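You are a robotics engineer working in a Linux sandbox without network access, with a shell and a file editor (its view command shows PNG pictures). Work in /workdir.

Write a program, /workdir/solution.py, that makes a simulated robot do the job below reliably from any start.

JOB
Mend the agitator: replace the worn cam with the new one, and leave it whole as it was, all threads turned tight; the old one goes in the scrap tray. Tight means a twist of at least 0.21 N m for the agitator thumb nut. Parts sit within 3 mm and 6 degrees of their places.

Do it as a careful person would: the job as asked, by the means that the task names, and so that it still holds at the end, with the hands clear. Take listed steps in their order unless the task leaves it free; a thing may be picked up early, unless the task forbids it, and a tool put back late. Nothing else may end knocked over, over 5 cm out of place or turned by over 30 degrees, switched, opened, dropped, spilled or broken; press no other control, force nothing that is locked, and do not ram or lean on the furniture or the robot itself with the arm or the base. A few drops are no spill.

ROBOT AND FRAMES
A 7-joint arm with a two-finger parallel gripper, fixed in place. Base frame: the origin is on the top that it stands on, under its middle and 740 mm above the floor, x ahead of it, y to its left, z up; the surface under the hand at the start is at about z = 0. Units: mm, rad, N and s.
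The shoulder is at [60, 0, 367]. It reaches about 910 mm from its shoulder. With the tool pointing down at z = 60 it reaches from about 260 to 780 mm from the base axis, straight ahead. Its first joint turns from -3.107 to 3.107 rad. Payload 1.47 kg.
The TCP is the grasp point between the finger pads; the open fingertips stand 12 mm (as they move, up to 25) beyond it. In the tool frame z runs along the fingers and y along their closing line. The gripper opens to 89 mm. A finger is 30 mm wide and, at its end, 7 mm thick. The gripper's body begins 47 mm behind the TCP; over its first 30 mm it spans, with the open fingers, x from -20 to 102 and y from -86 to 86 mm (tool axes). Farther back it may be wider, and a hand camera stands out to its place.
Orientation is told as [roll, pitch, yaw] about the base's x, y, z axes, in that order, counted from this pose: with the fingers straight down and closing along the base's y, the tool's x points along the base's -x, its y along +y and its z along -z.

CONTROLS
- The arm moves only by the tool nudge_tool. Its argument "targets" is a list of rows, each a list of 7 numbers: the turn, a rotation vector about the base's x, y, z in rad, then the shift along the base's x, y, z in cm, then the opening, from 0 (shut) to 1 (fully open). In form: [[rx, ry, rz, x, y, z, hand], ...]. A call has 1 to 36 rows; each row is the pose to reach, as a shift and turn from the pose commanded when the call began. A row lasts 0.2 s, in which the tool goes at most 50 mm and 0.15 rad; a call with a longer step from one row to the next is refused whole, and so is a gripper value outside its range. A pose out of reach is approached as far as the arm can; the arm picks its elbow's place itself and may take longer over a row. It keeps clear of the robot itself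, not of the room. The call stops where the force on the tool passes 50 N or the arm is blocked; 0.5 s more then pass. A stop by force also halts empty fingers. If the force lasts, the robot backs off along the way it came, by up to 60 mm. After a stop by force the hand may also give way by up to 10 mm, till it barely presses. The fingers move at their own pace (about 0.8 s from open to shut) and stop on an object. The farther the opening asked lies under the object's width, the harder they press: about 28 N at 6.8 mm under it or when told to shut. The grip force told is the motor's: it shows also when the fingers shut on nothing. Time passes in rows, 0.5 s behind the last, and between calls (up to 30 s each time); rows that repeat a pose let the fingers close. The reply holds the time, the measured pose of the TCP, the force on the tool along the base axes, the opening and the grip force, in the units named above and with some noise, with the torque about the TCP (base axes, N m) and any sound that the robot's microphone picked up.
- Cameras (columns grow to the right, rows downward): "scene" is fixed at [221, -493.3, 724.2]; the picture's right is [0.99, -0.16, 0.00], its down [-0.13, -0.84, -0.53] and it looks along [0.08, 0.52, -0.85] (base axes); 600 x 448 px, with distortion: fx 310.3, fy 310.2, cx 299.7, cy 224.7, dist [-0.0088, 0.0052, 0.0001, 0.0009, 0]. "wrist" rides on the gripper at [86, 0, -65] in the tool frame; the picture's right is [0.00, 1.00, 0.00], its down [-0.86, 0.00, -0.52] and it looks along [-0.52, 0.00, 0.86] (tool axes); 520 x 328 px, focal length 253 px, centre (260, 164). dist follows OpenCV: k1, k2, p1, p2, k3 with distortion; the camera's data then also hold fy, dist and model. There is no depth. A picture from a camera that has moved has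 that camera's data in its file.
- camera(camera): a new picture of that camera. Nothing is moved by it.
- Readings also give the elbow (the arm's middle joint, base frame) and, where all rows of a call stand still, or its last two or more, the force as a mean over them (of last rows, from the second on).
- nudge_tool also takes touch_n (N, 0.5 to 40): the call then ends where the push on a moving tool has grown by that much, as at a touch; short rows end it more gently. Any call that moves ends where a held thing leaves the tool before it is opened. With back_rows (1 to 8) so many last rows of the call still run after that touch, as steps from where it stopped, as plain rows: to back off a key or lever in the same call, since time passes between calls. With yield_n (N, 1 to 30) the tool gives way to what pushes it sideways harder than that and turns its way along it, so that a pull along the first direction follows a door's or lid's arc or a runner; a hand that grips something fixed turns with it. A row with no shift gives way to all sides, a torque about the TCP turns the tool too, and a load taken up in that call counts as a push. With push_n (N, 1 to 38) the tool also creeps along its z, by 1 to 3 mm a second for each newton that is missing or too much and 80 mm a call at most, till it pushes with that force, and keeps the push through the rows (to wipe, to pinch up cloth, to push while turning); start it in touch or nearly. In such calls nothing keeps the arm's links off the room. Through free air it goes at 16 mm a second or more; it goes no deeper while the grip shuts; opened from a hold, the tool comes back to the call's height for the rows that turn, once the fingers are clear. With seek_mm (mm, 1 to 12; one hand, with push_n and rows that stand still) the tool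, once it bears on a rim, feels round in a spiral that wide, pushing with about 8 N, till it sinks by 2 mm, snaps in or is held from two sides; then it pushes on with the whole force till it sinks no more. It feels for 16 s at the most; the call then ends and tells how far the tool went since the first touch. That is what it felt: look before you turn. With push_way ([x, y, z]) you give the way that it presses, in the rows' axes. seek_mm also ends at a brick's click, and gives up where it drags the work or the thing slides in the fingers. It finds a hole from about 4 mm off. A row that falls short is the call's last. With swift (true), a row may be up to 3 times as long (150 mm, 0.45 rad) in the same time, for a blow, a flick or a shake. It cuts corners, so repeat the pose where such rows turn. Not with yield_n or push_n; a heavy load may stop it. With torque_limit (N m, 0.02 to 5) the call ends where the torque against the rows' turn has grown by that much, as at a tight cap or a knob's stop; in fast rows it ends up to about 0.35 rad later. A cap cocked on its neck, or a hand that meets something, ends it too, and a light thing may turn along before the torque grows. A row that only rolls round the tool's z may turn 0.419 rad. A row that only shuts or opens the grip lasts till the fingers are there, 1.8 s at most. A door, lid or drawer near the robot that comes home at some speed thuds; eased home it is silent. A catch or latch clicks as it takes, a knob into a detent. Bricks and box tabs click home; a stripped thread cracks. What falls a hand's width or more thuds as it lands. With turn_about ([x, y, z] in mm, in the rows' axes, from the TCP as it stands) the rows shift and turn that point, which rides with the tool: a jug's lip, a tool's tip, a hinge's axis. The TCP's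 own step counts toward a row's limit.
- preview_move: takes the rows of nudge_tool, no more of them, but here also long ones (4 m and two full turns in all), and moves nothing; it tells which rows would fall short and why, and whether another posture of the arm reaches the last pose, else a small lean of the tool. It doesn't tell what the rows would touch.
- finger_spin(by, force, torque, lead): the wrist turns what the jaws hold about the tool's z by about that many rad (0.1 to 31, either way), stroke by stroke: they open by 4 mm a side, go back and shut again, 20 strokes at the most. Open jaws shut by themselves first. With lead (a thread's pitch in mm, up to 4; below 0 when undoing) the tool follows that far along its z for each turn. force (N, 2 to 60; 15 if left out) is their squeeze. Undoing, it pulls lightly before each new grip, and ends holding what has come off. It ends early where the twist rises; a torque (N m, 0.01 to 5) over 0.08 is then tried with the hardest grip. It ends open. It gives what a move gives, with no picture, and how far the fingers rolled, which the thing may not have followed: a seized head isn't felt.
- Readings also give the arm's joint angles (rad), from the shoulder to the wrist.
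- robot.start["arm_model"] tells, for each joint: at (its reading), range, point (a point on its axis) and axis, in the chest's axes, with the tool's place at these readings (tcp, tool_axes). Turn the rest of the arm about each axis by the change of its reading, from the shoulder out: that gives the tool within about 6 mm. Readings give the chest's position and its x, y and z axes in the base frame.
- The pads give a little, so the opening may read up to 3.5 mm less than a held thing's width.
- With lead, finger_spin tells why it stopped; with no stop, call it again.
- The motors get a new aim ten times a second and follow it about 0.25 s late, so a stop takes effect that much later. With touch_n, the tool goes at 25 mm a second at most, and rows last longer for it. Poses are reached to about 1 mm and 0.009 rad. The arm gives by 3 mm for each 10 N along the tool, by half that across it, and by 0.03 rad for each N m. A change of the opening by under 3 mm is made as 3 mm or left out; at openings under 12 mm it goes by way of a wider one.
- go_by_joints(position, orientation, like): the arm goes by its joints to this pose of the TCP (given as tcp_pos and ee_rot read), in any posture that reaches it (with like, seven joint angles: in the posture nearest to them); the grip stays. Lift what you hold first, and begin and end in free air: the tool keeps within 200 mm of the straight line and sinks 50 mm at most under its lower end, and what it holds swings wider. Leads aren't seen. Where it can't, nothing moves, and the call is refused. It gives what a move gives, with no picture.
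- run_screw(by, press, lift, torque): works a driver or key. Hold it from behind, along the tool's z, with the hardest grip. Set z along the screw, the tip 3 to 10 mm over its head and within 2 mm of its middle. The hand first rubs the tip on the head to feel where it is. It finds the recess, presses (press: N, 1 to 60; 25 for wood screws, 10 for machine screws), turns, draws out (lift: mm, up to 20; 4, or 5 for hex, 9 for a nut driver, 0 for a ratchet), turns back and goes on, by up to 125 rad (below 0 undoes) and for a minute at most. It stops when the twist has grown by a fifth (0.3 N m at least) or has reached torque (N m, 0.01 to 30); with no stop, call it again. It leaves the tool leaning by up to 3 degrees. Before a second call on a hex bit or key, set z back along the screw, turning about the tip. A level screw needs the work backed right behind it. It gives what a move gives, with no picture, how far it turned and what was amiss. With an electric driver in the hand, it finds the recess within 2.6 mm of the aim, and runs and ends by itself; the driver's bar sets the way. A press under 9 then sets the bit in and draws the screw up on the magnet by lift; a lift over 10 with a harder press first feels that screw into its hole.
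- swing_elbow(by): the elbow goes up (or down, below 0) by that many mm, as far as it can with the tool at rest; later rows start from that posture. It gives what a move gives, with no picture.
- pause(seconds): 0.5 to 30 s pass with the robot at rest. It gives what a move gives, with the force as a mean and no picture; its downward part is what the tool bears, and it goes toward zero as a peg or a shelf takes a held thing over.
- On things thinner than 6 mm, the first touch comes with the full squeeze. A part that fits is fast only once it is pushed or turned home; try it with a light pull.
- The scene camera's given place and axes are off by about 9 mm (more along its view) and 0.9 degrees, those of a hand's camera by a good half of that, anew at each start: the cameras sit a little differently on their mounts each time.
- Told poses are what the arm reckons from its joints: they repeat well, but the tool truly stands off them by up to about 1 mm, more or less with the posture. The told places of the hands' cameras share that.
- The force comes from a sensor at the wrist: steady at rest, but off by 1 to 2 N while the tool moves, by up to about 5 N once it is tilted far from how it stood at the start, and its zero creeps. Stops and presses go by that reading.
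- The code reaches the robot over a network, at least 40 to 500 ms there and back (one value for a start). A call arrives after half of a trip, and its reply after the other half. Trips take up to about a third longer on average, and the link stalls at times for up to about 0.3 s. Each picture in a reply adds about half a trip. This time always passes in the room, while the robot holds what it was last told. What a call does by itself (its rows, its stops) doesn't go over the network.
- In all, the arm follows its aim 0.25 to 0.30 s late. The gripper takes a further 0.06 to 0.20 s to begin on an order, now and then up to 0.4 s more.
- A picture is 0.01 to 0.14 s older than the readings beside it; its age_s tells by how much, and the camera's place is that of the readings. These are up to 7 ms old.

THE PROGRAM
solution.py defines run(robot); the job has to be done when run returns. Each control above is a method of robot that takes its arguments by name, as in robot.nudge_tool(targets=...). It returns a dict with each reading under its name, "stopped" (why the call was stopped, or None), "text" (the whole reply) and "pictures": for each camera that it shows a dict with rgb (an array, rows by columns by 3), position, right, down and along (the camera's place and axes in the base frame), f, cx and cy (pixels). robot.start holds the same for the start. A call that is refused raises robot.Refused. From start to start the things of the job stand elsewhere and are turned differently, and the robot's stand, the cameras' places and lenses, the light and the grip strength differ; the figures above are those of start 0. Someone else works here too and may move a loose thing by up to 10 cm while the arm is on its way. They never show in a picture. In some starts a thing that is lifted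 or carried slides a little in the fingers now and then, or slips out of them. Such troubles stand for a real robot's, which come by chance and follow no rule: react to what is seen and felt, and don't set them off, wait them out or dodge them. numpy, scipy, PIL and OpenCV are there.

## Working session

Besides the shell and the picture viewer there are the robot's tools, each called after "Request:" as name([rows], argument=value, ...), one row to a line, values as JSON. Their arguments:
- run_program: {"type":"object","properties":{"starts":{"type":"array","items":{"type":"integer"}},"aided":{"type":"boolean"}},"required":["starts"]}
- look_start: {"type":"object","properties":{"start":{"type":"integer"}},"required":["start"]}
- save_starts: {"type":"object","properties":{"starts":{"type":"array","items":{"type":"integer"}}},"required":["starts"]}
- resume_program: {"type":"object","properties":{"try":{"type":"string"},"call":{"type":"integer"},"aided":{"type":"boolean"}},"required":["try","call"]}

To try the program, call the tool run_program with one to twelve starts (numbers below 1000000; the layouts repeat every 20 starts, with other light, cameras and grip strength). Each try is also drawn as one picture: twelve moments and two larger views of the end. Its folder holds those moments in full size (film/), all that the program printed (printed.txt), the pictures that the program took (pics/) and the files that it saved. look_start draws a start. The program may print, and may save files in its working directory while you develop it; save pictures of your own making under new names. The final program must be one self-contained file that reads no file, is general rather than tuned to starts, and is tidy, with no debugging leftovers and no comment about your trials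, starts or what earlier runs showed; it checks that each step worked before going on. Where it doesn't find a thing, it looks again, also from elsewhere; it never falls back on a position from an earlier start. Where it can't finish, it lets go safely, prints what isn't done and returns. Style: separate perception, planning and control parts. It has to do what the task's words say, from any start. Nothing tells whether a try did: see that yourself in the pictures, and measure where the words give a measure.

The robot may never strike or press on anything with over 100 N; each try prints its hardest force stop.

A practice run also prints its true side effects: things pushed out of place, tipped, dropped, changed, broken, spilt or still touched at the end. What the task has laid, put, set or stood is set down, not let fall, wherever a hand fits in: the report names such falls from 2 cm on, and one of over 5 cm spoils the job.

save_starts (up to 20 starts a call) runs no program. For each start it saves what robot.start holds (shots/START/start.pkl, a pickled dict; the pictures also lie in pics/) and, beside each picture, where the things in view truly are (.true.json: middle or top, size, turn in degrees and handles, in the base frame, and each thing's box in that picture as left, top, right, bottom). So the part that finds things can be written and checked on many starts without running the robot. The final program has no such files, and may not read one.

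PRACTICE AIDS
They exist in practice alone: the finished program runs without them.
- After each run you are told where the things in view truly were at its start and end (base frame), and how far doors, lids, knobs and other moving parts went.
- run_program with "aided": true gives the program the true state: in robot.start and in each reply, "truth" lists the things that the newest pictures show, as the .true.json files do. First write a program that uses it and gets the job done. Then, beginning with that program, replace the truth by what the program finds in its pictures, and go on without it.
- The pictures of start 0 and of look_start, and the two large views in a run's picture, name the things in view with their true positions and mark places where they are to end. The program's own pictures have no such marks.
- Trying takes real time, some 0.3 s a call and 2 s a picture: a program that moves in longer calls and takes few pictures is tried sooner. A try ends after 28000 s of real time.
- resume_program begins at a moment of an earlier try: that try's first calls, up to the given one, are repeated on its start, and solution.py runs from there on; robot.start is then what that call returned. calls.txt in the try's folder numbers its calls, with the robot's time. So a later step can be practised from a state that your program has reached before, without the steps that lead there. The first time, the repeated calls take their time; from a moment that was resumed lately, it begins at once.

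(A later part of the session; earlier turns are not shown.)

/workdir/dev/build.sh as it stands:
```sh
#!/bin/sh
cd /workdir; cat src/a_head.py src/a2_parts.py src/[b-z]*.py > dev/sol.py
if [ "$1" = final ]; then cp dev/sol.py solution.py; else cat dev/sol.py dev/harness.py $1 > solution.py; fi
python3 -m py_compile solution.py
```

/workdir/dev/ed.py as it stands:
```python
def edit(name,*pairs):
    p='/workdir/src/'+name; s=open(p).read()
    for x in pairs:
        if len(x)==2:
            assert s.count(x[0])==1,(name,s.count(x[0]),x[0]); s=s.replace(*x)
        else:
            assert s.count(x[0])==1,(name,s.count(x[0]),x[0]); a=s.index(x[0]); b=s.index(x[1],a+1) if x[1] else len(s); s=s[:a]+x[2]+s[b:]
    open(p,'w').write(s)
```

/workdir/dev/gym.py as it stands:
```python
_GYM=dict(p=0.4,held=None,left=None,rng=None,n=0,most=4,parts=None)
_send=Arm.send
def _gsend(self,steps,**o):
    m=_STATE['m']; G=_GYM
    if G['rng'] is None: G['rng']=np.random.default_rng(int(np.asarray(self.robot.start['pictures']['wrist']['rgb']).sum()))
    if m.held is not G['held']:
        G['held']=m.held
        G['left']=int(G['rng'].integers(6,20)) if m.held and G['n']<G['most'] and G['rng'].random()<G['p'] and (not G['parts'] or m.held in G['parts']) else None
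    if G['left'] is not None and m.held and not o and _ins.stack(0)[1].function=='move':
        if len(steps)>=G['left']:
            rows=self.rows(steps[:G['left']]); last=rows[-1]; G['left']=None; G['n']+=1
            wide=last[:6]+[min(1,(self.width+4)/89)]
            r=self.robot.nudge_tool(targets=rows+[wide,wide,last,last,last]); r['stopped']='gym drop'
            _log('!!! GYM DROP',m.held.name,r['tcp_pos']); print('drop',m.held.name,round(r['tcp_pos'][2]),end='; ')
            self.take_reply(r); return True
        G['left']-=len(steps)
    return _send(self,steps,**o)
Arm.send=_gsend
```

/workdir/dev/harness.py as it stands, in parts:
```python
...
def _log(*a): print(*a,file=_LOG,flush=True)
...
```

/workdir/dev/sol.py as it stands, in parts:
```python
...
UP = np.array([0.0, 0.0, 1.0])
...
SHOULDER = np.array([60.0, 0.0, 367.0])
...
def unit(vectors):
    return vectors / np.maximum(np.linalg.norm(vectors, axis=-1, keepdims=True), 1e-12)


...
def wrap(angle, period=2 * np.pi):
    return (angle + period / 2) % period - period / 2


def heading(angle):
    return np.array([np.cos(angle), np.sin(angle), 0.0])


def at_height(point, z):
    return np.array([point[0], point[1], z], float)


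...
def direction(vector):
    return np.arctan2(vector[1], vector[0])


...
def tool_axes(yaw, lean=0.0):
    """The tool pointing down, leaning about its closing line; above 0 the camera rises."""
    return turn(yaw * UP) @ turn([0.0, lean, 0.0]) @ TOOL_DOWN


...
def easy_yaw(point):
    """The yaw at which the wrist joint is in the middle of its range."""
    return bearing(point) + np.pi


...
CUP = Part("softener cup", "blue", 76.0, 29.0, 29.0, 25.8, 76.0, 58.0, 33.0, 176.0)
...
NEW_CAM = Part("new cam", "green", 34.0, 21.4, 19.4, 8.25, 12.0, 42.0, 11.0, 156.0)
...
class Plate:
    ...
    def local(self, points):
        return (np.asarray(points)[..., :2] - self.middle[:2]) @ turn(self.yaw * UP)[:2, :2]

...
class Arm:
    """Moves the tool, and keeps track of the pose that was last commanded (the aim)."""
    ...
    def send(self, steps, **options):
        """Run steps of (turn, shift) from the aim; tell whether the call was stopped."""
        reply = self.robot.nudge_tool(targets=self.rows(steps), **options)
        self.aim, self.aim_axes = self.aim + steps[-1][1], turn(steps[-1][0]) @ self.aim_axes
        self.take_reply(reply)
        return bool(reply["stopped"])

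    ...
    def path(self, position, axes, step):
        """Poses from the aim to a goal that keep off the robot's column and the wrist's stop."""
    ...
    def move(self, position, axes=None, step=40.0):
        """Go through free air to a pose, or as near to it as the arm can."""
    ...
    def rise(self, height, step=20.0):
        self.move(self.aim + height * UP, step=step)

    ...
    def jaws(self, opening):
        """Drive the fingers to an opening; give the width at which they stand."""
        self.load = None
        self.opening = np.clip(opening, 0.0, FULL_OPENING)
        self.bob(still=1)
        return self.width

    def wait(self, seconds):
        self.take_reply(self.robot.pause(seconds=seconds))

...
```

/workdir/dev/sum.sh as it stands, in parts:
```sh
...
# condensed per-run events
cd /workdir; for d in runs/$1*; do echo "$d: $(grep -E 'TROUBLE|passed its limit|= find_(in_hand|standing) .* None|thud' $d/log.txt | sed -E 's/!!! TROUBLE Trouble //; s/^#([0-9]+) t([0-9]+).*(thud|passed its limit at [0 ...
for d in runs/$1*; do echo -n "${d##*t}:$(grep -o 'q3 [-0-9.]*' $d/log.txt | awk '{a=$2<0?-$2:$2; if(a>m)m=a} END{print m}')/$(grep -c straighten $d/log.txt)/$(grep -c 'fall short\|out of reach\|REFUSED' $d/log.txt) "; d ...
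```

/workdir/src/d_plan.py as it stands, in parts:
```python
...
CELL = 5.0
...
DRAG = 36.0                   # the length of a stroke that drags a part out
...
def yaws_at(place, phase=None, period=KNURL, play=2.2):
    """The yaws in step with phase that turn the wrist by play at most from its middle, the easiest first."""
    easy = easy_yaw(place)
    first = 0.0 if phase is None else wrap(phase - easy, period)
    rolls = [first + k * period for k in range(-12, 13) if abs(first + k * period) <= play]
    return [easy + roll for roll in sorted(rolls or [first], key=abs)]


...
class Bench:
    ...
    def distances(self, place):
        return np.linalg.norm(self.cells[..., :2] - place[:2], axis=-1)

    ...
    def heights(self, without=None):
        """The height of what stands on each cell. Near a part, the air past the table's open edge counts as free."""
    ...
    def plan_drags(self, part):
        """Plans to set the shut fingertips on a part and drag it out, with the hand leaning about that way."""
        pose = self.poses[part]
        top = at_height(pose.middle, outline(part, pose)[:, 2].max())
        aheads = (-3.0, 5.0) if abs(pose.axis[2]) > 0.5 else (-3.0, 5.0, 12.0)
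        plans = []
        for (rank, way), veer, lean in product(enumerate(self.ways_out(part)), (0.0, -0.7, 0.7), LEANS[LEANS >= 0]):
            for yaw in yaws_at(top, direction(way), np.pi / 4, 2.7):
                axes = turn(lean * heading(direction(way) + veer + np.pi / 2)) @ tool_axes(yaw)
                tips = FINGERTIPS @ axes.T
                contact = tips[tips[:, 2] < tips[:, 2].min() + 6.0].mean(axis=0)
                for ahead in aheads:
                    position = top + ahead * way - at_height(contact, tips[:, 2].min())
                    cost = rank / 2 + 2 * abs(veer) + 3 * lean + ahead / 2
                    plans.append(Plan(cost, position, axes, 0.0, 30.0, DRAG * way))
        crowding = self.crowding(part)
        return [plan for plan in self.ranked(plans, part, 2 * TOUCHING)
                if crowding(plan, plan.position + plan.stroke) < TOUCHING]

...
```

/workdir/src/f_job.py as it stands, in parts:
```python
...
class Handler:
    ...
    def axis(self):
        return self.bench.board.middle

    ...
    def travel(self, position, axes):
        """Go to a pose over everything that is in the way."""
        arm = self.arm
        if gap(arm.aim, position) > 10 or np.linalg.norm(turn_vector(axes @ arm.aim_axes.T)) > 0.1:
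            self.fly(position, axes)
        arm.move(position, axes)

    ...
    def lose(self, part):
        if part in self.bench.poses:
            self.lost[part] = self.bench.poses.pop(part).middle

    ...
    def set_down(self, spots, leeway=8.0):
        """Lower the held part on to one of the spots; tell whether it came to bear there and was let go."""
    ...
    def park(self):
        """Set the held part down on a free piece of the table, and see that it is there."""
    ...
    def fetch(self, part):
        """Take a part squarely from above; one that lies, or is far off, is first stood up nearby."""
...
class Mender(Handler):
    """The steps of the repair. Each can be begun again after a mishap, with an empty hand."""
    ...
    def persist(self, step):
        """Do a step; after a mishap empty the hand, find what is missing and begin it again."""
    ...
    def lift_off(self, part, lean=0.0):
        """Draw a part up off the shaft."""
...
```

```bash
cd /workdir && grep -E "find_anyhow|drag_out>(lower|push)|o0\)|o[4-8][0-9]\) |TROUBLE" runs/049_start1020/log.txt | grep -v "o89)" | sed -E 's/ +/ /g; s/ q3.*STOP/ STOP/; s/ q3.*//; s/ err .*//' | cut -c1-150; python3 - <<'E'
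import cv2
im=cv2.imread('/workdir/runs/049_start1020/map.png'); cv2.imwrite('/workdir/pics/m.png',cv2.resize(im[110:260,110:260],None,fx=3,fy=3,interpolation=0))
E
```

```text
 = find_anyhow softener cup (0.650, [ 471.51 -306.76 29.22] ax[ 0.18 0.98 -0.01]) | TRUE [472.0, -307.0, 29.0] y-10.0 t90 2.1s 
!!! TROUBLE NoWay the arm finds no way to take the softener cup pick_up>approach
 = approach Plan(c11.8 [ 444.55 -306.76 80.25] yaw1.57 lean-0.00 o0) 0.3s 
#28 t1659.0 pick_up>drag_out>lower p[444.5, -306.7, 74.9] y1.566 F[-0.5, 0.2, 0.8] Mz-0.04 w0.0/20.4 STOP in row 28: the force on the tool changed by 
#29 t1660.3 pick_up>drag_out>push p[445.4, -307.0, 74.4] y1.566 F[-1.6, 1.2, 8.7] Mz-0.03 w0.0/20.3
#30 t1668.2 pick_up>drag_out>push p[408.3, -307.0, 21.3] y1.566 F[-0.3, -0.1, 2.8] Mz-0.04 w0.0/20.6
 = find_anyhow softener cup (0.655, [ 469.26 -308.34 27.95] ax[ 0.1 1. -0. ]) | TRUE [470.0, -308.0, 28.0] y-5.0 t90 2.5s 
!!! TROUBLE NoWay the arm finds no way to take the softener cup pick_up>approach
 = approach Plan(c9.3 [ 449.29 -308.34 78.85] yaw1.57 lean-0.00 o0) 0.4s 
#58 t1719.5 pick_up>drag_out>lower p[449.3, -307.9, 77.3] y1.576 F[-0.5, 0.0, 1.0] Mz-0.02 w0.0/22.2 STOP in row 25: the force on the tool changed by 
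#59 t1720.8 pick_up>drag_out>push p[449.8, -307.9, 77.3] y1.576 F[-3.3, 2.9, 10.2] Mz-0.05 w0.0/22.4
#60 t1728.7 pick_up>drag_out>push p[413.5, -308.4, 43.7] y1.576 F[-0.4, 0.4, 1.0] Mz-0.06 w0.0/22.6
 = find_anyhow softener cup (0.691, [ 463.75 -308.18 27.6 ] ax[-0. 1. 0.01]) | TRUE [464.0, -308.0, 28.0] y-180.0 t90 2.6s 
!!! TROUBLE NoWay the arm finds no way to take the softener cup pick_up>approach
 = approach Plan(c8.2 [ 450.7 -302.75 78.34] yaw-1.83 lean0.07 o0) 0.3s 
#86 t1775.3 pick_up>drag_out>lower p[450.8, -303.1, 76.0] y-1.799 F[-0.2, -0.1, 1.2] Mz-0.02 w0.0/22.9 STOP in row 26: the force on the tool changed b
#87 t1776.6 pick_up>drag_out>push p[450.9, -302.9, 75.7] y-1.796 F[-1.7, 0.5, 9.1] Mz-0.08 w0.0/22.7
#88 t1784.5 pick_up>drag_out>push p[420.3, -319.0, 71.3] y-1.8 F[-0.7, 1.4, 5.3] Mz-0.04 w0.0/22.4
 = find_anyhow softener cup (0.689, [ 455.11 -321.06 28.3 ] ax[ 0.01 1. -0.01]) | TRUE [455.0, -321.0, 28.0] y180.0 t90 2.0s 
```

```bash
cd /workdir/dev && python3 - <<'E'
from ed import edit
edit('d_plan.py',
('''        """Plans to set the shut fingertips on a part and drag it out, with the hand leaning about that way."""
''','''        """Plans to set the shut fingertips on a part and drag it out, with the hand leaning about that way.

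        They begin behind the top of a part that will roll, as they would soon slide off its front.
        """
'''),
('else (-3.0, 5.0, 12.0)','else (-10.0, -3.0, 5.0, 12.0)'),
('''            for yaw in yaws_at(top, direction(way), np.pi / 4, 2.7):
''','''            rolling = np.cross(way, pose.axis)[2] ** 2 * (abs(pose.axis[2]) < 0.5)
            for yaw in yaws_at(top, direction(way), np.pi / 4, 2.7):
'''),
('3 * lean + ahead / 2\n','3 * lean + ahead / 2 + 25 * rolling * max(ahead, 0.0)\n'))
edit('d_plan.py',
('''        aheads = (-3.0, 5.0) if abs(pose.axis[2]) > 0.5 else (-10.0, -3.0, 5.0, 12.0)
''','''        lying = abs(pose.axis[2]) < 0.5
'''),
('** 2 * (abs(pose.axis[2]) < 0.5)','** 2 * lying'),
('for ahead in aheads:','for ahead in (-10.0, -3.0, 5.0, 12.0) if lying else (-3.0, 5.0):'))
E
./build.sh dev/res.py; sed -n '/def plan_drags/,/def lean_for/p' ../src/d_plan.py
```

```text
    def plan_drags(self, part):
        """Plans to set the shut fingertips on a part and drag it out, with the hand leaning about that way.

        They begin behind the top of a part that will roll, as they would soon slide off its front.
        """
        pose = self.poses[part]
        top = at_height(pose.middle, outline(part, pose)[:, 2].max())
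        lying = abs(pose.axis[2]) < 0.5
        plans = []
        for (rank, way), veer, lean in product(enumerate(self.ways_out(part)), (0.0, -0.7, 0.7), LEANS[LEANS >= 0]):
            rolling = np.cross(way, pose.axis)[2] ** 2 * lying
            for yaw in yaws_at(top, direction(way), np.pi / 4, 2.7):
                axes = turn(lean * heading(direction(way) + veer + np.pi / 2)) @ tool_axes(yaw)
                tips = FINGERTIPS @ axes.T
                contact = tips[tips[:, 2] < tips[:, 2].min() + 6.0].mean(axis=0)
                for ahead in (-10.0, -3.0, 5.0, 12.0) if lying else (-3.0, 5.0):
                    position = top + ahead * way - at_height(contact, tips[:, 2].min())
                    cost = rank / 2 + 2 * abs(veer) + 3 * lean + ahead / 2 + 25 * rolling * max(ahead, 0.0)
                    plans.append(Plan(cost, position, axes, 0.0, 30.0, DRAG * way))
        crowding = self.crowding(part)
        return [plan for plan in self.ranked(plans, part, 2 * TOUCHING)
                if crowding(plan, plan.position + plan.stroke) < TOUCHING]

    def lean_for_tray(self):
```

Request:
resume_program(try="046_start1020", call=953, aided=true)

```text
start 1020: the program ran to its end; ended at 1777 s after 86 calls; force stops 0; side effects: ag cup is still touched; picture: runs/050_start1020/film.png
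truly, at the start (base frame, mm): agitator base middle [318.0, -160.0, 86.0], turned -90.0 degrees; agitator auger middle [318.0, -160.0, 131.0], turned -90.0 degrees; new cam middle [342.0, -390.0, 17.0], turned 63.0 degrees; softener cup middle [318.0, -160.0, 214.0], turned -90.0 degrees; scrap top [231.0, 85.0, 4.0], turned -97.0 degrees; leaflet middle [560.0, -480.0, 133.0], turned -100.0 degrees
truly, at the end (base frame, mm): agitator base middle [317.0, -160.0, 86.0], turned -90.0 degrees; softener cup middle [458.0, -313.0, 49.0], turned 173.0 degrees; worn cam middle [234.0, 99.0, 21.0], turned -43.0 degrees; scrap top [231.0, 85.0, 4.0], turned -97.0 degrees; leaflet middle [561.0, -480.0, 133.0], turned -100.0 degrees
picked
```

```bash
cd /workdir && cat > dev/dr.sh <<'E'
grep -E "find_anyhow|drag_out>(lower|push)|o0\)|o[4-8][0-9]\) |TROUBLE|PLACED" /workdir/runs/$1/log.txt | grep -v "o89)" | sed -E 's/ +/ /g; s/ q3.*STOP.*/ STOP/; s/ q3.*//; s/ err .*//' | cut -c1-150
E
sh dev/dr.sh 050_start1020
```

```text
 = find_anyhow softener cup (0.644, [ 471.71 -306.89 28.99] ax[ 0.18 0.98 -0.01]) | TRUE [472.0, -307.0, 29.0] y-10.0 t90 2.5s 
!!! TROUBLE NoWay the arm finds no way to take the softener cup pick_up>approach
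 = approach Plan(c14.6 [ 457.88 -306.89 78.71] yaw1.57 lean-0.00 o0) 0.3s 
#27 t1658.8 pick_up>drag_out>lower p[458.4, -307.4, 75.9] y1.574 F[-0.5, 0.1, 1.0] Mz-0.02 w0.0/20.6 STOP
#28 t1660.1 pick_up>drag_out>push p[458.9, -308.7, 75.9] y1.574 F[-1.4, 0.0, 10.3] Mz-0.02 w0.0/20.4
#29 t1668.0 pick_up>drag_out>push p[421.5, -307.2, 69.7] y1.573 F[-0.5, -0.1, 0.8] Mz0.0 w0.0/20.3
 = find_anyhow softener cup (0.686, [ 471.71 -311.78 28.74] ax[ 0.17 0.99 -0.01]) | TRUE [472.0, -311.0, 29.0] y-10.0 t90 2.5s 
!!! TROUBLE NoWay the arm finds no way to take the softener cup pick_up>approach
 = approach Plan(c14.7 [ 457.88 -311.78 78.52] yaw1.57 lean-0.00 o0) 0.3s 
#56 t1718.9 pick_up>drag_out>lower p[458.0, -312.0, 77.2] y1.572 F[-0.3, 0.4, 1.2] Mz-0.06 w0.0/22.5 STOP
#57 t1720.2 pick_up>drag_out>push p[459.7, -312.3, 76.9] y1.573 F[-0.2, 0.8, 8.2] Mz-0.07 w0.0/22.5
#58 t1728.1 pick_up>drag_out>push p[423.4, -311.4, 69.9] y1.576 F[-1.6, 3.2, 9.9] Mz-0.06 w0.0/22.4
 = find_anyhow softener cup (0.709, [ 457.69 -314.46 28.02] ax[ 0.16 0.99 -0.01]) | TRUE [458.0, -314.0, 28.0] y171.0 t90 2.5s 
```

```bash
cd /workdir/dev && python3 - <<'E'
from ed import edit
edit('d_plan.py',
('They begin behind the top of a part that will roll, as they would soon slide off its front.','On a part that will roll they begin behind its top and go less far, or they would slide off its front.'),
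('0.0, 30.0, DRAG * way))','0.0, 30.0, DRAG * (1 - 0.4 * rolling) * way))'))
E
cat > lay.py <<'E'
def _run(robot):
    m=Mender(robot); m.persist(m.survey); b=m.bench; arm=m.arm
    rng=np.random.default_rng(int(np.asarray(robot.start['pictures']['wrist']['rgb']).sum()))
    reach=b.distances(SHOULDER)
    for part in (CUP,NEW_CAM):
        try:
            m.persist(lambda:m.lift_off(part) if part in m.fitted else m.fetch(part))
            d,idx=ndimage.distance_transform_edt(b.table|(b.to_brink<100)|ndimage.binary_dilation(b.stand,iterations=30),return_indices=True); d=d*CELL
            room=ndimage.distance_transform_edt(b.heights(part)==0)*CELL
            cost=np.where((abs(d-105)<6)&(room>70)&(b.cells[...,0]>50),abs(reach-450)+rng.uniform(0,60,d.shape),np.inf)
            if cost.min()>230: print('no spot',end='; '); m.park(); continue
            k=np.unravel_index(np.argmin(cost),d.shape); spot=b.cells[k]; to=unit(b.cells[idx[0][k],idx[1][k]]-spot)
            m.set_down([(0,spot)]); arm.jaws(0.0); arm.rise(20.)
            yaw=yaws_at(spot,direction(to),np.pi/2,2.7); ax=tool_axes(min(yaw,key=lambda y:abs(wrap(y-direction(to)))))
            p=at_height(spot-to*(part.radius+22),part.height+24-5); m.travel(p+50*UP,ax); arm.move(p,ax)
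            arm.send([(np.zeros(3),to*40)]*2,swift=True); arm.rise(80.); arm.wait(3.)
            m.lose(part); _log('!!! PLACED',part.name,spot,to)
            m.persist(lambda:m.fetch(part)); print(part.name,'ok',end='; '); m.park()
        except Trouble as e: print(part.name,'FAIL',e); return
E
./build.sh dev/res.py
```

```text
(no output)
```

Request:
resume_program(try="046_start1020", call=953, aided=true)

```text
start 1020: the program ran to its end; ended at 1780 s after 93 calls; force stops 0; side effects: ag cup is still touched; picture: runs/051_start1020/film.png
truly, at the start (base frame, mm): agitator base middle [318.0, -160.0, 86.0], turned -90.0 degrees; agitator auger middle [318.0, -160.0, 131.0], turned -90.0 degrees; new cam middle [342.0, -390.0, 17.0], turned 63.0 degrees; softener cup middle [318.0, -160.0, 214.0], turned -90.0 degrees; scrap top [231.0, 85.0, 4.0], turned -97.0 degrees; leaflet middle [560.0, -480.0, 133.0], turned -100.0 degrees
truly, at the end (base frame, mm): agitator base middle [317.0, -160.0, 86.0], turned -90.0 degrees; softener cup middle [461.0, -314.0, 48.0], turned 175.0 degrees; worn cam middle [234.0, 99.0, 21.0], turned -43.0 degrees; scrap top [231.0, 85.0, 4.0], turned -97.0 degrees; leaflet middle [561.0, -480.0, 133.0], turned -100.0 degrees
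picked
```

```bash
cd /workdir && sh dev/dr.sh 051_start1020
```

```text
 = find_anyhow softener cup (0.661, [ 471.62 -306.86 28.52] ax[ 0.18 0.98 -0.01]) | TRUE [472.0, -307.0, 29.0] y-10.0 t90 2.6s 
!!! TROUBLE NoWay the arm finds no way to take the softener cup pick_up>approach
 = approach Plan(c14.6 [ 457.8 -306.86 78.2 ] yaw1.57 lean-0.00 o0) 0.3s 
#26 t1657.8 pick_up>drag_out>lower p[458.7, -307.0, 76.0] y1.572 F[-0.5, -0.1, 0.9] Mz-0.01 w0.0/19.8 STOP
#27 t1659.1 pick_up>drag_out>push p[458.5, -307.2, 75.5] y1.574 F[-2.3, 1.7, 9.3] Mz0.02 w0.0/20.2
#28 t1667.0 pick_up>drag_out>push p[436.8, -306.3, 75.4] y1.576 F[-1.4, 2.4, 7.3] Mz-0.01 w0.0/19.9
 = find_anyhow softener cup (0.669, [ 471.96 -311.32 27.82] ax[ 0.18 0.98 -0.01]) | TRUE [473.0, -311.0, 28.0] y-10.0 t90 2.4s 
!!! TROUBLE NoWay the arm finds no way to take the softener cup pick_up>approach
 = approach Plan(c15.3 [ 458.13 -311.32 77.49] yaw1.57 lean-0.00 o0) 0.4s 
#57 t1717.9 pick_up>drag_out>lower p[458.4, -311.6, 75.9] y1.569 F[0.0, 0.1, 1.1] Mz-0.01 w0.0/22.8 STOP
#58 t1719.2 pick_up>drag_out>push p[458.4, -312.4, 75.4] y1.571 F[-1.2, 0.6, 8.5] Mz0.02 w0.0/22.4
#59 t1727.1 pick_up>drag_out>push p[437.5, -311.9, 73.2] y1.572 F[-0.6, 1.5, 9.1] Mz-0.03 w0.0/23.1
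 = find_anyhow softener cup (0.717, [ 452.26 -312.34 27.58] ax[ 0.23 0.97 -0.01]) | TRUE [453.0, -312.0, 28.0] y167.0 t90 2.6s 
```

```bash
cd /workdir && dev/build.sh dev/lay.py
```

```text
(no output)
```

Request:
run_program(starts=[200,215,212,206,213,219], aided=true)

```text
start 200: the program ran to its end; ended at 57 s after 34 calls; force stops 0; side effects: ag cup is still touched; picture: runs/052_start200/film.png
truly, at the start (base frame, mm): agitator base middle [318.0, -160.0, 86.0], turned -90.0 degrees; agitator auger middle [318.0, -160.0, 131.0], turned -90.0 degrees; new cam middle [342.0, -390.0, 17.0], turned 63.0 degrees; softener cup middle [318.0, -160.0, 214.0], turned -90.0 degrees; scrap top [231.0, 85.0, 4.0], turned -97.0 degrees
truly, at the end (base frame, mm): agitator base middle [318.0, -160.0, 86.0], turned -90.0 degrees; agitator auger middle [318.0, -160.0, 131.0], turned -90.0 degrees; new cam middle [342.0, -390.0, 17.0], turned 63.0 degrees; agitator seal middle [318.0, -160.0, 195.0], turned -90.0 degrees; agitator thumb nut middle [318.0, -160.0, 206.0], turned -90.0 degrees; softener cup middle [318.0, -160.0, 271.0], turned -90.0 degrees; worn cam middle [318.0, -160.0, 173.0], turned -90.0 degrees; scrap top [231.0, 85.0, 4.0], turned -97.0 degrees; scrap tray middle [231.0, 85.0, 15.0], turned -97.0 degrees; leaflet middle [560.0, -480.0, 133.0], turned -100.0 degrees
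softener cup FAIL the arm finds no way to set the softener cup down

start 215: the program ran to its end; ended at 240 s after 158 calls; force stops 0; side effects: ag cam is still touched; picture: runs/052_start215/film.png
truly, at the start (base frame, mm): agitator base middle [168.0, -260.0, 86.0], turned -90.0 degrees; agitator auger middle [168.0, -260.0, 131.0], turned -90.0 degrees; new cam middle [202.0, -430.0, 17.0], turned 176.0 degrees; softener cup middle [168.0, -260.0, 214.0], turned -90.0 degrees; scrap top [267.0, -7.0, 4.0], turned -109.0 degrees; leaflet middle [417.0, -586.0, 133.0], turned -98.0 degrees
truly, at the end (base frame, mm): agitator base middle [168.0, -260.0, 86.0], turned -90.0 degrees; agitator auger middle [168.0, -259.0, 131.0], turned -90.0 degrees; new cam middle [202.0, -430.0, 38.0], turned 177.0 degrees; agitator seal middle [168.0, -260.0, 195.0], turned -90.0 degrees; agitator thumb nut middle [168.0, -260.0, 206.0], turned -90.0 degrees; softener cup middle [358.0, -206.0, 38.0], turned -98.0 degrees; worn cam middle [168.0, -260.0, 173.0], turned -90.0 degrees; scrap top [267.0, -7.0, 4.0], turned -109.0 degrees; leaflet middle [417.0, -586.0, 133.0], turned -98.0 degrees; scrap tray middle [267.0, -7.0, 15.0], turned -109.0 degrees
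softener cup ok; new cam FAIL the arm finds no way to set the new cam down

start 212: the program ran to its end; ended at 78 s after 39 calls; force stops 0; side effects: ag cup is still touched; picture: runs/052_start212/film.png
truly, at the start (base frame, mm): agitator base middle [318.0, -260.0, 86.0], turned -90.0 degrees; agitator auger middle [318.0, -260.0, 131.0], turned -90.0 degrees; new cam middle [320.0, -448.0, 17.0], turned 163.0 degrees; softener cup middle [318.0, -260.0, 214.0], turned -90.0 degrees; scrap top [414.0, 11.0, 4.0], turned -102.0 degrees
truly, at the end (base frame, mm): agitator base middle [318.0, -260.0, 86.0], turned -90.0 degrees; agitator auger middle [318.0, -259.0, 131.0], turned -90.0 degrees; new cam middle [320.0, -448.0, 17.0], turned 163.0 degrees; agitator seal middle [318.0, -260.0, 195.0], turned -90.0 degrees; agitator thumb nut middle [318.0, -260.0, 206.0], turned -90.0 degrees; softener cup middle [318.0, -260.0, 271.0], turned -90.0 degrees; worn cam middle [318.0, -260.0, 173.0], turned -90.0 degrees; scrap top [414.0, 11.0, 4.0], turned -102.0 degrees; scrap tray middle [414.0, 11.0, 15.0], turned -102.0 degrees
softener cup FAIL the arm finds no way to set the softener cup down

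start 206: the program ran to its end; ended at 524 s after 350 calls; force stops 0; side effects: none; picture: runs/052_start206/film.png
truly, at the start (base frame, mm): agitator base middle [409.0, 41.0, 86.0], turned -45.0 degrees; agitator auger middle [409.0, 41.0, 131.0], turned -45.0 degrees; new cam middle [546.0, -171.0, 17.0], turned -2.0 degrees; softener cup middle [409.0, 41.0, 214.0], turned -45.0 degrees; scrap top [255.0, 326.0, 4.0], turned -58.0 degrees; scrap tray middle [255.0, 326.0, 15.0], turned -58.0 degrees
truly, at the end (base frame, mm): agitator base middle [409.0, 41.0, 86.0], turned -45.0 degrees; agitator auger middle [408.0, 41.0, 131.0], turned -45.0 degrees; new cam middle [524.0, -119.0, 17.0], turned -94.0 degrees; agitator seal middle [409.0, 41.0, 195.0], turned -45.0 degrees; agitator thumb nut middle [409.0, 41.0, 206.0], turned -45.0 degrees; softener cup middle [521.0, 198.0, 38.0], turned -161.0 degrees; worn cam middle [409.0, 41.0, 173.0], turned -45.0 degrees; scrap top [255.0, 326.0, 4.0], turned -58.0 degrees; leaflet middle [837.0, -48.0, 133.0], turned -64.0 degrees
softener cup ok; new cam ok;

start 213: the program ran to its end; ended at 397 s after 245 calls; force stops 0; side effects: none; picture: runs/052_start213/film.png
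truly, at the start (base frame, mm): agitator base middle [440.0, -318.0, 86.0], turned -180.0 degrees; agitator auger middle [440.0, -318.0, 131.0], turned -180.0 degrees; new cam middle [229.0, -246.0, 17.0], turned -20.0 degrees; softener cup middle [440.0, -318.0, 214.0], turned -180.0 degrees; scrap top [744.0, -176.0, 4.0], turned -168.0 degrees
truly, at the end (base frame, mm): agitator base middle [440.0, -318.0, 86.0], turned 180.0 degrees; agitator auger middle [439.0, -318.0, 131.0], turned -180.0 degrees; new cam middle [250.0, -298.0, 17.0], turned 53.0 degrees; agitator seal middle [440.0, -318.0, 195.0], turned 180.0 degrees; agitator thumb nut middle [440.0, -318.0, 206.0], turned -180.0 degrees; softener cup middle [359.0, -508.0, 38.0], turned 166.0 degrees; worn cam middle [440.0, -318.0, 173.0], turned -180.0 degrees; scrap top [744.0, -176.0, 4.0], turned -168.0 degrees; leaflet middle [5.0, -559.0, 133.0], turned -169.0 degrees
softener cup ok; new cam ok;

start 219: the program ran to its end; ended at 62 s after 34 calls; force stops 0; side effects: ag cup is still touched; picture: runs/052_start219/film.png
truly, at the start (base frame, mm): agitator base middle [218.0, -260.0, 86.0], turned -90.0 degrees; agitator auger middle [218.0, -260.0, 131.0], turned -90.0 degrees; new cam middle [209.0, -514.0, 17.0], turned -65.0 degrees; softener cup middle [218.0, -260.0, 214.0], turned -90.0 degrees; scrap top [304.0, -23.0, 4.0], turned -81.0 degrees
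truly, at the end (base frame, mm): agitator base middle [218.0, -260.0, 86.0], turned -90.0 degrees; agitator auger middle [218.0, -259.0, 131.0], turned -90.0 degrees; new cam middle [209.0, -514.0, 17.0], turned -65.0 degrees; agitator seal middle [218.0, -260.0, 195.0], turned -90.0 degrees; softener cup middle [219.0, -260.0, 271.0], turned -90.0 degrees; worn cam middle [218.0, -260.0, 173.0], turned -90.0 degrees; scrap top [304.0, -23.0, 4.0], turned -81.0 degrees; scrap tray middle [304.0, -23.0, 15.0], turned -81.0 degrees
softener cup FAIL the arm finds no way to set the softener cup down
```

```bash
cd /workdir && python3 - <<'E'
s=open('dev/lay.py').read()
s=s.replace("(abs(d-105)<6)&","(abs(d-np.where(to_wall<d+15,160,115))<6)&").replace("    reach=b.distances(SHOULDER)\n","    reach=b.distances(SHOULDER); loc=b.board.local(b.cells); to_wall=np.minimum(loc-b.walls[0],b.walls[1]-loc).min(axis=-1)\n").replace("(room>70)&","(room>70)&(to_wall>150)&")
open('dev/lay.py','w').write(s)
E
dev/build.sh dev/lay.py; grep -c "drag_out>lower" runs/052*/log.txt
```

```text
runs/052_start200/log.txt:0
runs/052_start206/log.txt:0
runs/052_start212/log.txt:0
runs/052_start213/log.txt:0
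runs/052_start215/log.txt:0
runs/052_start219/log.txt:0
```

Request:
run_program(starts=[200,212,219,216], aided=true)

```text
start 200: the program ran to its end; ended at 366 s after 264 calls; force stops 1, the hardest at 50 N; side effects: none; picture: runs/053_start200/film.png
truly, at the start (base frame, mm): agitator base middle [318.0, -160.0, 86.0], turned -90.0 degrees; agitator auger middle [318.0, -160.0, 131.0], turned -90.0 degrees; new cam middle [342.0, -390.0, 17.0], turned 63.0 degrees; softener cup middle [318.0, -160.0, 214.0], turned -90.0 degrees; scrap top [231.0, 85.0, 4.0], turned -97.0 degrees
truly, at the end (base frame, mm): agitator base middle [318.0, -160.0, 86.0], turned -90.0 degrees; agitator auger middle [317.0, -160.0, 131.0], turned -90.0 degrees; new cam middle [318.0, -356.0, 17.0], turned -18.0 degrees; softener cup middle [509.0, -105.0, 38.0], turned -39.0 degrees; leaflet middle [560.0, -480.0, 133.0], turned -100.0 degrees
softener cup ok; new cam ok;

start 212: the program ran to its end; ended at 200 s after 100 calls; force stops 0; side effects: none; picture: runs/053_start212/film.png
truly, at the start (base frame, mm): agitator base middle [318.0, -260.0, 86.0], turned -90.0 degrees; agitator auger middle [318.0, -260.0, 131.0], turned -90.0 degrees; new cam middle [320.0, -448.0, 17.0], turned 163.0 degrees; softener cup middle [318.0, -260.0, 214.0], turned -90.0 degrees; scrap top [414.0, 11.0, 4.0], turned -102.0 degrees
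truly, at the end (base frame, mm): agitator base middle [318.0, -260.0, 86.0], turned -90.0 degrees; agitator auger middle [318.0, -259.0, 131.0], turned -90.0 degrees; new cam middle [320.0, -448.0, 17.0], turned 163.0 degrees; agitator seal middle [318.0, -260.0, 195.0], turned -90.0 degrees; agitator thumb nut middle [318.0, -260.0, 206.0], turned -90.0 degrees; softener cup middle [564.0, -385.0, 29.0], turned 157.0 degrees; worn cam middle [318.0, -260.0, 173.0], turned -90.0 degrees; scrap top [414.0, 11.0, 4.0], turned -102.0 degrees; scrap tray middle [414.0, 11.0, 15.0], turned -102.0 degrees; leaflet middle [537.0, -645.0, 133.0], turned -88.0 degrees
softener cup ok; softener cup FAIL a part slipped out of the fingers

start 219: the program ran to its end; ended at 194 s after 120 calls; force stops 0; side effects: none; picture: runs/053_start219/film.png
truly, at the start (base frame, mm): agitator base middle [218.0, -260.0, 86.0], turned -90.0 degrees; agitator auger middle [218.0, -260.0, 131.0], turned -90.0 degrees; new cam middle [209.0, -514.0, 17.0], turned -65.0 degrees; softener cup middle [218.0, -260.0, 214.0], turned -90.0 degrees; scrap top [304.0, -23.0, 4.0], turned -81.0 degrees
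truly, at the end (base frame, mm): agitator base middle [218.0, -260.0, 86.0], turned -90.0 degrees; agitator auger middle [218.0, -259.0, 131.0], turned -90.0 degrees; new cam middle [209.0, -514.0, 17.0], turned -65.0 degrees; agitator seal middle [218.0, -260.0, 195.0], turned -90.0 degrees; agitator thumb nut middle [218.0, -260.0, 206.0], turned -90.0 degrees; softener cup middle [426.0, -271.0, 38.0], turned 115.0 degrees; worn cam middle [218.0, -260.0, 173.0], turned -90.0 degrees; scrap tray middle [304.0, -23.0, 15.0], turned -81.0 degrees; leaflet middle [521.0, -605.0, 133.0], turned -95.0 degrees
softener cup ok; softener cup FAIL a part slipped out of the fingers

start 216: the program ran to its end; ended at 282 s after 186 calls; force stops 0; side effects: none; picture: runs/053_start216/film.png
truly, at the start (base frame, mm): agitator base middle [560.0, 318.0, 86.0], turned 0.0 degrees; agitator auger middle [560.0, 318.0, 131.0], turned 0.0 degrees; new cam middle [761.0, 131.0, 17.0], turned 91.0 degrees; softener cup middle [560.0, 318.0, 214.0], turned 0.0 degrees; scrap top [316.0, 296.0, 4.0], turned 16.0 degrees
truly, at the end (base frame, mm): agitator base middle [560.0, 318.0, 86.0], turned 0.0 degrees; agitator auger middle [559.0, 318.0, 131.0], turned 0.0 degrees; new cam middle [236.0, 455.0, 18.0], turned 129.0 degrees; agitator seal middle [560.0, 318.0, 195.0], turned 0.0 degrees; agitator thumb nut middle [560.0, 318.0, 206.0], turned 0.0 degrees; softener cup middle [380.0, 455.0, 38.0], turned -91.0 degrees; worn cam middle [560.0, 318.0, 173.0], turned 0.0 degrees; scrap top [316.0, 296.0, 4.0], turned 16.0 degrees; scrap tray middle [316.0, 296.0, 15.0], turned 16.0 degrees
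softener cup ok; new cam FAIL a part slipped out of the fingers
```

```bash
cd /workdir && for s in 212 219 216; do grep -B2 "TROUBLE.*slipped" runs/053_start$s/log.txt | sed -E 's/ +/ /g' | cut -c1-190; done; echo; grep -B7 -A1 "passed its limit" runs/053_start200/log.txt | sed -E 's/ +/ /g' | cut -c1-210 | head -12
```

```text
#99 t195.8 park>set_down>approach>travel>fly>move p[404.2, 274.5, 161.2] y-3.058 F[0.1, -0.2, -0.1] Mz0.0 w56.4/25.4 q3 0.374 q7 0.686 
#100 t199.9 park>set_down>approach>travel>fly>move p[516.4, -263.0, 161.1] y2.618 F[-0.2, -0.3, 0.4] Mz0.0 w46.4/0.1 q3 -0.134 q7 -0.065 STOP in row 14: the held thing left the tool; the com
!!! TROUBLE Trouble a part slipped out of the fingers park>set_down>approach>travel>fly>move>take_reply
#119 PREVIEW park>set_down>approach>can_reach every row is in reach
#120 t193.7 park>set_down>approach>travel>move p[414.3, -250.8, 108.6] y2.525 F[-0.2, -0.2, 0.4] Mz0.01 w45.6/0.2 q3 -0.133 q7 -0.072 STOP in row 1: the held thing left the tool; the command
!!! TROUBLE Trouble a part slipped out of the fingers park>set_down>approach>travel>move>take_reply
#132 t202.8 fetch>park>set_down>approach>travel>fly>move p[758.0, 130.9, 142.3] y-2.962 F[-0.3, -1.0, -0.3] Mz0.03 w43.3/27.6 q3 0.073 q7 0.045 
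#133 t204.8 fetch>park>set_down>approach>travel>fly>move p[516.0, 126.8, 142.7] y-2.866 F[-0.4, -1.1, 0.6] Mz0.01 w29.5/0.1 q3 0.134 q7 0.049 STOP in row 7: the held thing left the tool; the
!!! TROUBLE Trouble a part slipped out of the fingers fetch>park>set_down>approach>travel>fly>move>take_reply
--
#185 t278.8 set_down>approach>travel>fly>move p[572.4, 146.3, 207.5] y-2.862 F[-0.3, -1.7, -1.0] Mz0.01 w43.5/28.2 q3 0.459 q7 0.15 
#186 t282.3 set_down>approach>travel>fly>move p[179.7, 515.5, 208.5] y-2.365 F[0.0, -0.9, 0.1] Mz0.0 w30.0/0.1 q3 0.796 q7 0.86 STOP in row 14: the held thing left the tool; the commanded po
!!! TROUBLE Trouble a part slipped out of the fingers set_down>approach>travel>fly>move>take_reply

#143 t210.0 set_down>let_go>rise>move p[269.0, 395.8, 78.9] y-2.372 F[0.2, 0.3, -0.1] Mz0.0 w55.1/0.3 q3 0.093 q7 0.396 
#144 t211.9 jaws>bob p[269.0, 395.9, 78.8] y-2.372 F[0.2, -0.1, -0.4] Mz0.0 w0.0/22.3 q3 0.094 q7 0.396 
#145 t213.5 rise>move p[268.3, 396.7, 98.2] y-2.372 F[0.2, -0.1, -0.2] Mz0.0 w0.0/22.1 q3 0.106 q7 0.389 
#146 t214.4 travel>fly>move p[268.5, 375.2, 121.1] y-2.372 F[0.1, -0.1, -0.2] Mz0.0 w0.0/22.3 q3 0.119 q7 0.351 
#147 t216.5 travel>fly>move p[265.0, 352.8, 121.0] y3.086 F[0.2, -0.1, -0.3] Mz0.0 w0.0/22.7 q3 0.002 q7 1.101 
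#148 t217.3 travel>move p[265.5, 352.9, 103.9] y3.087 F[0.3, 0.0, -0.3] Mz0.0 w0.0/22.6 q3 0.003 q7 1.1 
#149 t218.4 move p[264.9, 352.4, 52.7] y3.079 F[0.1, 0.0, -0.2] Mz0.0 w0.0/22.1 q3 0.002 q7 1.11 
#150 t219.4 p[267.6, 370.2, 53.3] y3.079 F[0.1, 0.0, -0.3] Mz-0.01 w0.0/0.1 q3 0.0 q7 1.129 STOP in row 2: the force on the tool passed its limit at 50 N (the readi
#151 t221.1 rise>move p[267.3, 369.1, 133.0] y3.079 F[0.0, 0.0, -0.3] Mz0.0 w0.0/0.0 q3 0.005 q7 1.127 
```

```bash
cd /workdir && sed 's/p=0.4/p=0.6/; s/most=4,parts=None/most=3,parts=(SEAL,NUT)/' dev/gym.py > dev/gym2.py && dev/build.sh dev/gym2.py && cd dev && cat > t_path.py <<'E'
from sol import *
rng=np.random.default_rng(0); worst=0; step=0; end=0
class R: start={'tcp_pos':[400,0,300],'ee_rot':[0,0,0],'joint angles':[0]*7}
a=Arm(R)
for _ in range(3000):
    p,q=[at_height(SHOULDER+heading(rng.uniform(-3.1,3.1))*rng.uniform(170,750),rng.uniform(50,450)) for _ in range(2)]
    a.aim,a.aim_axes=p,tool_axes(easy_yaw(p)); w=a.path(q,tool_axes(easy_yaw(q)+rng.uniform(-2.7,2.7)),20.)
    worst=max(worst,len(w)); end=max(end,np.linalg.norm(w[-1][0]-q))
    w=a.path(q,tool_axes(easy_yaw(q)),40.); step=max(step,np.linalg.norm(np.diff([p]+[x[0] for x in w],axis=0),axis=1).max())
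print(worst,step,end)
E
python3 t_path.py
```

```text
219 54.38334275922554 4.0990372275064023e-13
```

Request:
run_program(starts=[235,239,220,231,221,227,222,224], aided=true)

```text
start 235: the program ran to its end; ended at 747 s after 438 calls; force stops 0; side effects: none; picture: runs/054_start235/film.png
truly, at the start (base frame, mm): agitator base middle [168.0, -260.0, 86.0], turned -90.0 degrees; agitator auger middle [168.0, -260.0, 131.0], turned -90.0 degrees; new cam middle [202.0, -430.0, 17.0], turned 176.0 degrees; softener cup middle [168.0, -260.0, 214.0], turned -90.0 degrees; scrap top [267.0, -7.0, 4.0], turned -109.0 degrees
truly, at the end (base frame, mm): agitator base middle [168.0, -260.0, 86.0], turned -90.0 degrees; agitator auger middle [168.0, -260.0, 131.0], turned -90.0 degrees; new cam middle [168.0, -260.0, 173.0], turned -178.0 degrees; agitator seal middle [128.0, -134.0, 14.0], turned -96.0 degrees; softener cup middle [356.0, -205.0, 38.0], turned -57.0 degrees; worn cam middle [284.0, 0.0, 21.0], turned -55.0 degrees; scrap top [267.0, -7.0, 4.0], turned -109.0 degrees; scrap tray middle [267.0, -7.0, 15.0], turned -109.0 degrees
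drop thumb nut 257; drop seal 256; Stopped: the arm finds no way to get at the seal. Not done: put the seal back; tighten the thumb nut; press the softener cup home.

start 239: the program ran to its end; ended at 993 s after 575 calls; force stops 0; side effects: none; picture: runs/054_start239/film.png
truly, at the start (base frame, mm): agitator base middle [218.0, -260.0, 86.0], turned -90.0 degrees; agitator auger middle [218.0, -260.0, 131.0], turned -90.0 degrees; softener cup middle [218.0, -260.0, 214.0], turned -90.0 degrees; scrap top [304.0, -23.0, 4.0], turned -81.0 degrees
truly, at the end (base frame, mm): agitator base middle [218.0, -260.0, 86.0], turned -90.0 degrees; agitator auger middle [218.0, -261.0, 131.0], turned -90.0 degrees; softener cup middle [218.0, -261.0, 214.0], turned -93.0 degrees; worn cam middle [306.0, -23.0, 21.0], turned -25.0 degrees; scrap top [304.0, -23.0, 4.0], turned -81.0 degrees; scrap tray middle [304.0, -23.0, 15.0], turned -81.0 degrees
drop seal 219; drop seal 256; drop thumb nut 256; The agitator is mended.

start 220: the program ran to its end; ended at 3518 s after 2184 calls; force stops 0; side effects: none; picture: runs/054_start220/film.png
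truly, at the start (base frame, mm): agitator base middle [318.0, -160.0, 86.0], turned -90.0 degrees; agitator auger middle [318.0, -160.0, 131.0], turned -90.0 degrees; new cam middle [342.0, -390.0, 17.0], turned 63.0 degrees; softener cup middle [318.0, -160.0, 214.0], turned -90.0 degrees; scrap top [231.0, 85.0, 4.0], turned -97.0 degrees
truly, at the end (base frame, mm): agitator base middle [318.0, -159.0, 86.0], turned -90.0 degrees; agitator auger middle [318.0, -160.0, 131.0], turned -90.0 degrees; new cam middle [342.0, -390.0, 17.0], turned 63.0 degrees; agitator seal middle [494.0, -163.0, 5.0], turned -16.0 degrees; agitator thumb nut middle [299.0, -273.0, 23.0], turned -8.0 degrees; softener cup middle [510.0, -100.0, 38.0], turned -71.0 degrees; worn cam middle [318.0, -160.0, 173.0], turned -89.0 degrees; scrap top [231.0, 85.0, 4.0], turned -97.0 degrees; scrap tray middle [231.0, 85.0, 15.0], turned -97.0 degrees
drop thumb nut 256; drop seal 255; Stopped: the seal was not found. Not done: take off the seal; put the worn cam in the scrap tray; fit the new cam; put the seal back; tighten the thumb nut; press the softener cup home.

start 231: the program ran to its end; ended at 739 s after 429 calls; force stops 0; side effects: none; picture: runs/054_start231/film.png
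truly, at the start (base frame, mm): agitator base middle [338.0, -30.0, 86.0], turned -45.0 degrees; agitator auger middle [338.0, -30.0, 131.0], turned -45.0 degrees; new cam middle [387.0, -265.0, 17.0], turned -69.0 degrees; softener cup middle [338.0, -30.0, 214.0], turned -45.0 degrees; scrap top [171.0, 247.0, 4.0], turned -66.0 degrees
truly, at the end (base frame, mm): agitator base middle [338.0, -30.0, 86.0], turned -45.0 degrees; agitator auger middle [338.0, -29.0, 131.0], turned -45.0 degrees; new cam middle [338.0, -30.0, 173.0], turned 41.0 degrees; agitator seal middle [635.0, -1.0, 18.0], turned -150.0 degrees; agitator thumb nut middle [455.0, 114.0, 7.0], turned 32.0 degrees; softener cup middle [451.0, -194.0, 38.0], turned -65.0 degrees; worn cam middle [171.0, 246.0, 21.0], turned 11.0 degrees; scrap top [171.0, 247.0, 4.0], turned -66.0 degrees; leaflet middle [795.0, -53.0, 133.0], turned -53.0 degrees
drop thumb nut 255; drop seal 145; drop seal 257; Stopped: the arm finds no way to get at the seal. Not done: put the seal back; tighten the thumb nut; press the softener cup home.

start 221: the program ran to its end; ended at 1243 s after 652 calls; force stops 0; side effects: ag nut was dropped, not set down; picture: runs/054_start221/film.png
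truly, at the start (base frame, mm): agitator base middle [268.0, 490.0, 86.0], turned -90.0 degrees; agitator auger middle [268.0, 490.0, 131.0], turned -90.0 degrees; new cam middle [287.0, 322.0, 17.0], turned -179.0 degrees; softener cup middle [268.0, 490.0, 214.0], turned -90.0 degrees; scrap top [118.0, 713.0, 4.0], turned -61.0 degrees
truly, at the end (base frame, mm): agitator base middle [268.0, 490.0, 86.0], turned -90.0 degrees; agitator auger middle [268.0, 491.0, 131.0], turned -90.0 degrees; softener cup middle [268.0, 491.0, 214.0], turned -92.0 degrees; worn cam middle [127.0, 700.0, 21.0], turned -96.0 degrees; scrap top [118.0, 713.0, 4.0], turned -61.0 degrees; scrap tray middle [118.0, 713.0, 15.0], turned -61.0 degrees
drop thumb nut 257; drop thumb nut 220; drop thumb nut 220; The agitator is mended.

start 227: the program ran to its end; ended at 1370 s after 845 calls; force stops 0; side effects: none; picture: runs/054_start227/film.png
truly, at the start (base frame, mm): agitator base middle [460.0, 318.0, 86.0], turned 0.0 degrees; agitator auger middle [460.0, 318.0, 131.0], turned 0.0 degrees; new cam middle [692.0, 188.0, 17.0], turned -18.0 degrees; softener cup middle [460.0, 318.0, 214.0], turned 0.0 degrees; scrap top [126.0, 343.0, 4.0], turned 0.0 degrees
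truly, at the end (base frame, mm): agitator base middle [460.0, 318.0, 86.0], turned 0.0 degrees; agitator auger middle [461.0, 318.0, 131.0], turned 1.0 degrees; softener cup middle [461.0, 318.0, 214.0], turned 0.0 degrees; worn cam middle [127.0, 343.0, 21.0], turned 43.0 degrees; scrap top [126.0, 343.0, 4.0], turned 0.0 degrees
drop thumb nut 256; drop thumb nut 132; drop thumb nut 264; The agitator is mended.

start 222: the program ran to its end; ended at 1041 s after 627 calls; force stops 0; side effects: none; picture: runs/054_start222/film.png
truly, at the start (base frame, mm): agitator base middle [318.0, -560.0, 86.0], turned -90.0 degrees; agitator auger middle [318.0, -560.0, 131.0], turned -90.0 degrees; new cam middle [232.0, -766.0, 17.0], turned -20.0 degrees; softener cup middle [318.0, -560.0, 214.0], turned -90.0 degrees; scrap top [279.0, -259.0, 4.0], turned -55.0 degrees
truly, at the end (base frame, mm): agitator base middle [318.0, -560.0, 86.0], turned -90.0 degrees; agitator auger middle [318.0, -561.0, 131.0], turned -90.0 degrees; softener cup middle [318.0, -561.0, 214.0], turned -86.0 degrees; worn cam middle [280.0, -259.0, 21.0], turned -15.0 degrees; scrap top [279.0, -259.0, 4.0], turned -55.0 degrees
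drop thumb nut 257; The agitator is mended.

start 224: the program ran to its end; ended at 1113 s after 594 calls; force stops 0; side effects: ag nut was dropped, not set down; picture: runs/054_start224/film.png
truly, at the start (base frame, mm): agitator base middle [465.0, 15.0, 86.0], turned -135.0 degrees; agitator auger middle [465.0, 15.0, 131.0], turned -135.0 degrees; new cam middle [309.0, -147.0, 17.0], turned -114.0 degrees; softener cup middle [465.0, 15.0, 214.0], turned -135.0 degrees; scrap top [720.0, 259.0, 4.0], turned -111.0 degrees
truly, at the end (base frame, mm): agitator base middle [465.0, 16.0, 86.0], turned -135.0 degrees; agitator auger middle [465.0, 15.0, 131.0], turned -135.0 degrees; softener cup middle [465.0, 15.0, 214.0], turned -134.0 degrees; worn cam middle [722.0, 257.0, 21.0], turned -138.0 degrees; scrap top [720.0, 259.0, 4.0], turned -111.0 degrees
drop thumb nut 256; drop thumb nut 219; drop thumb nut 273; The agitator is mended.
```

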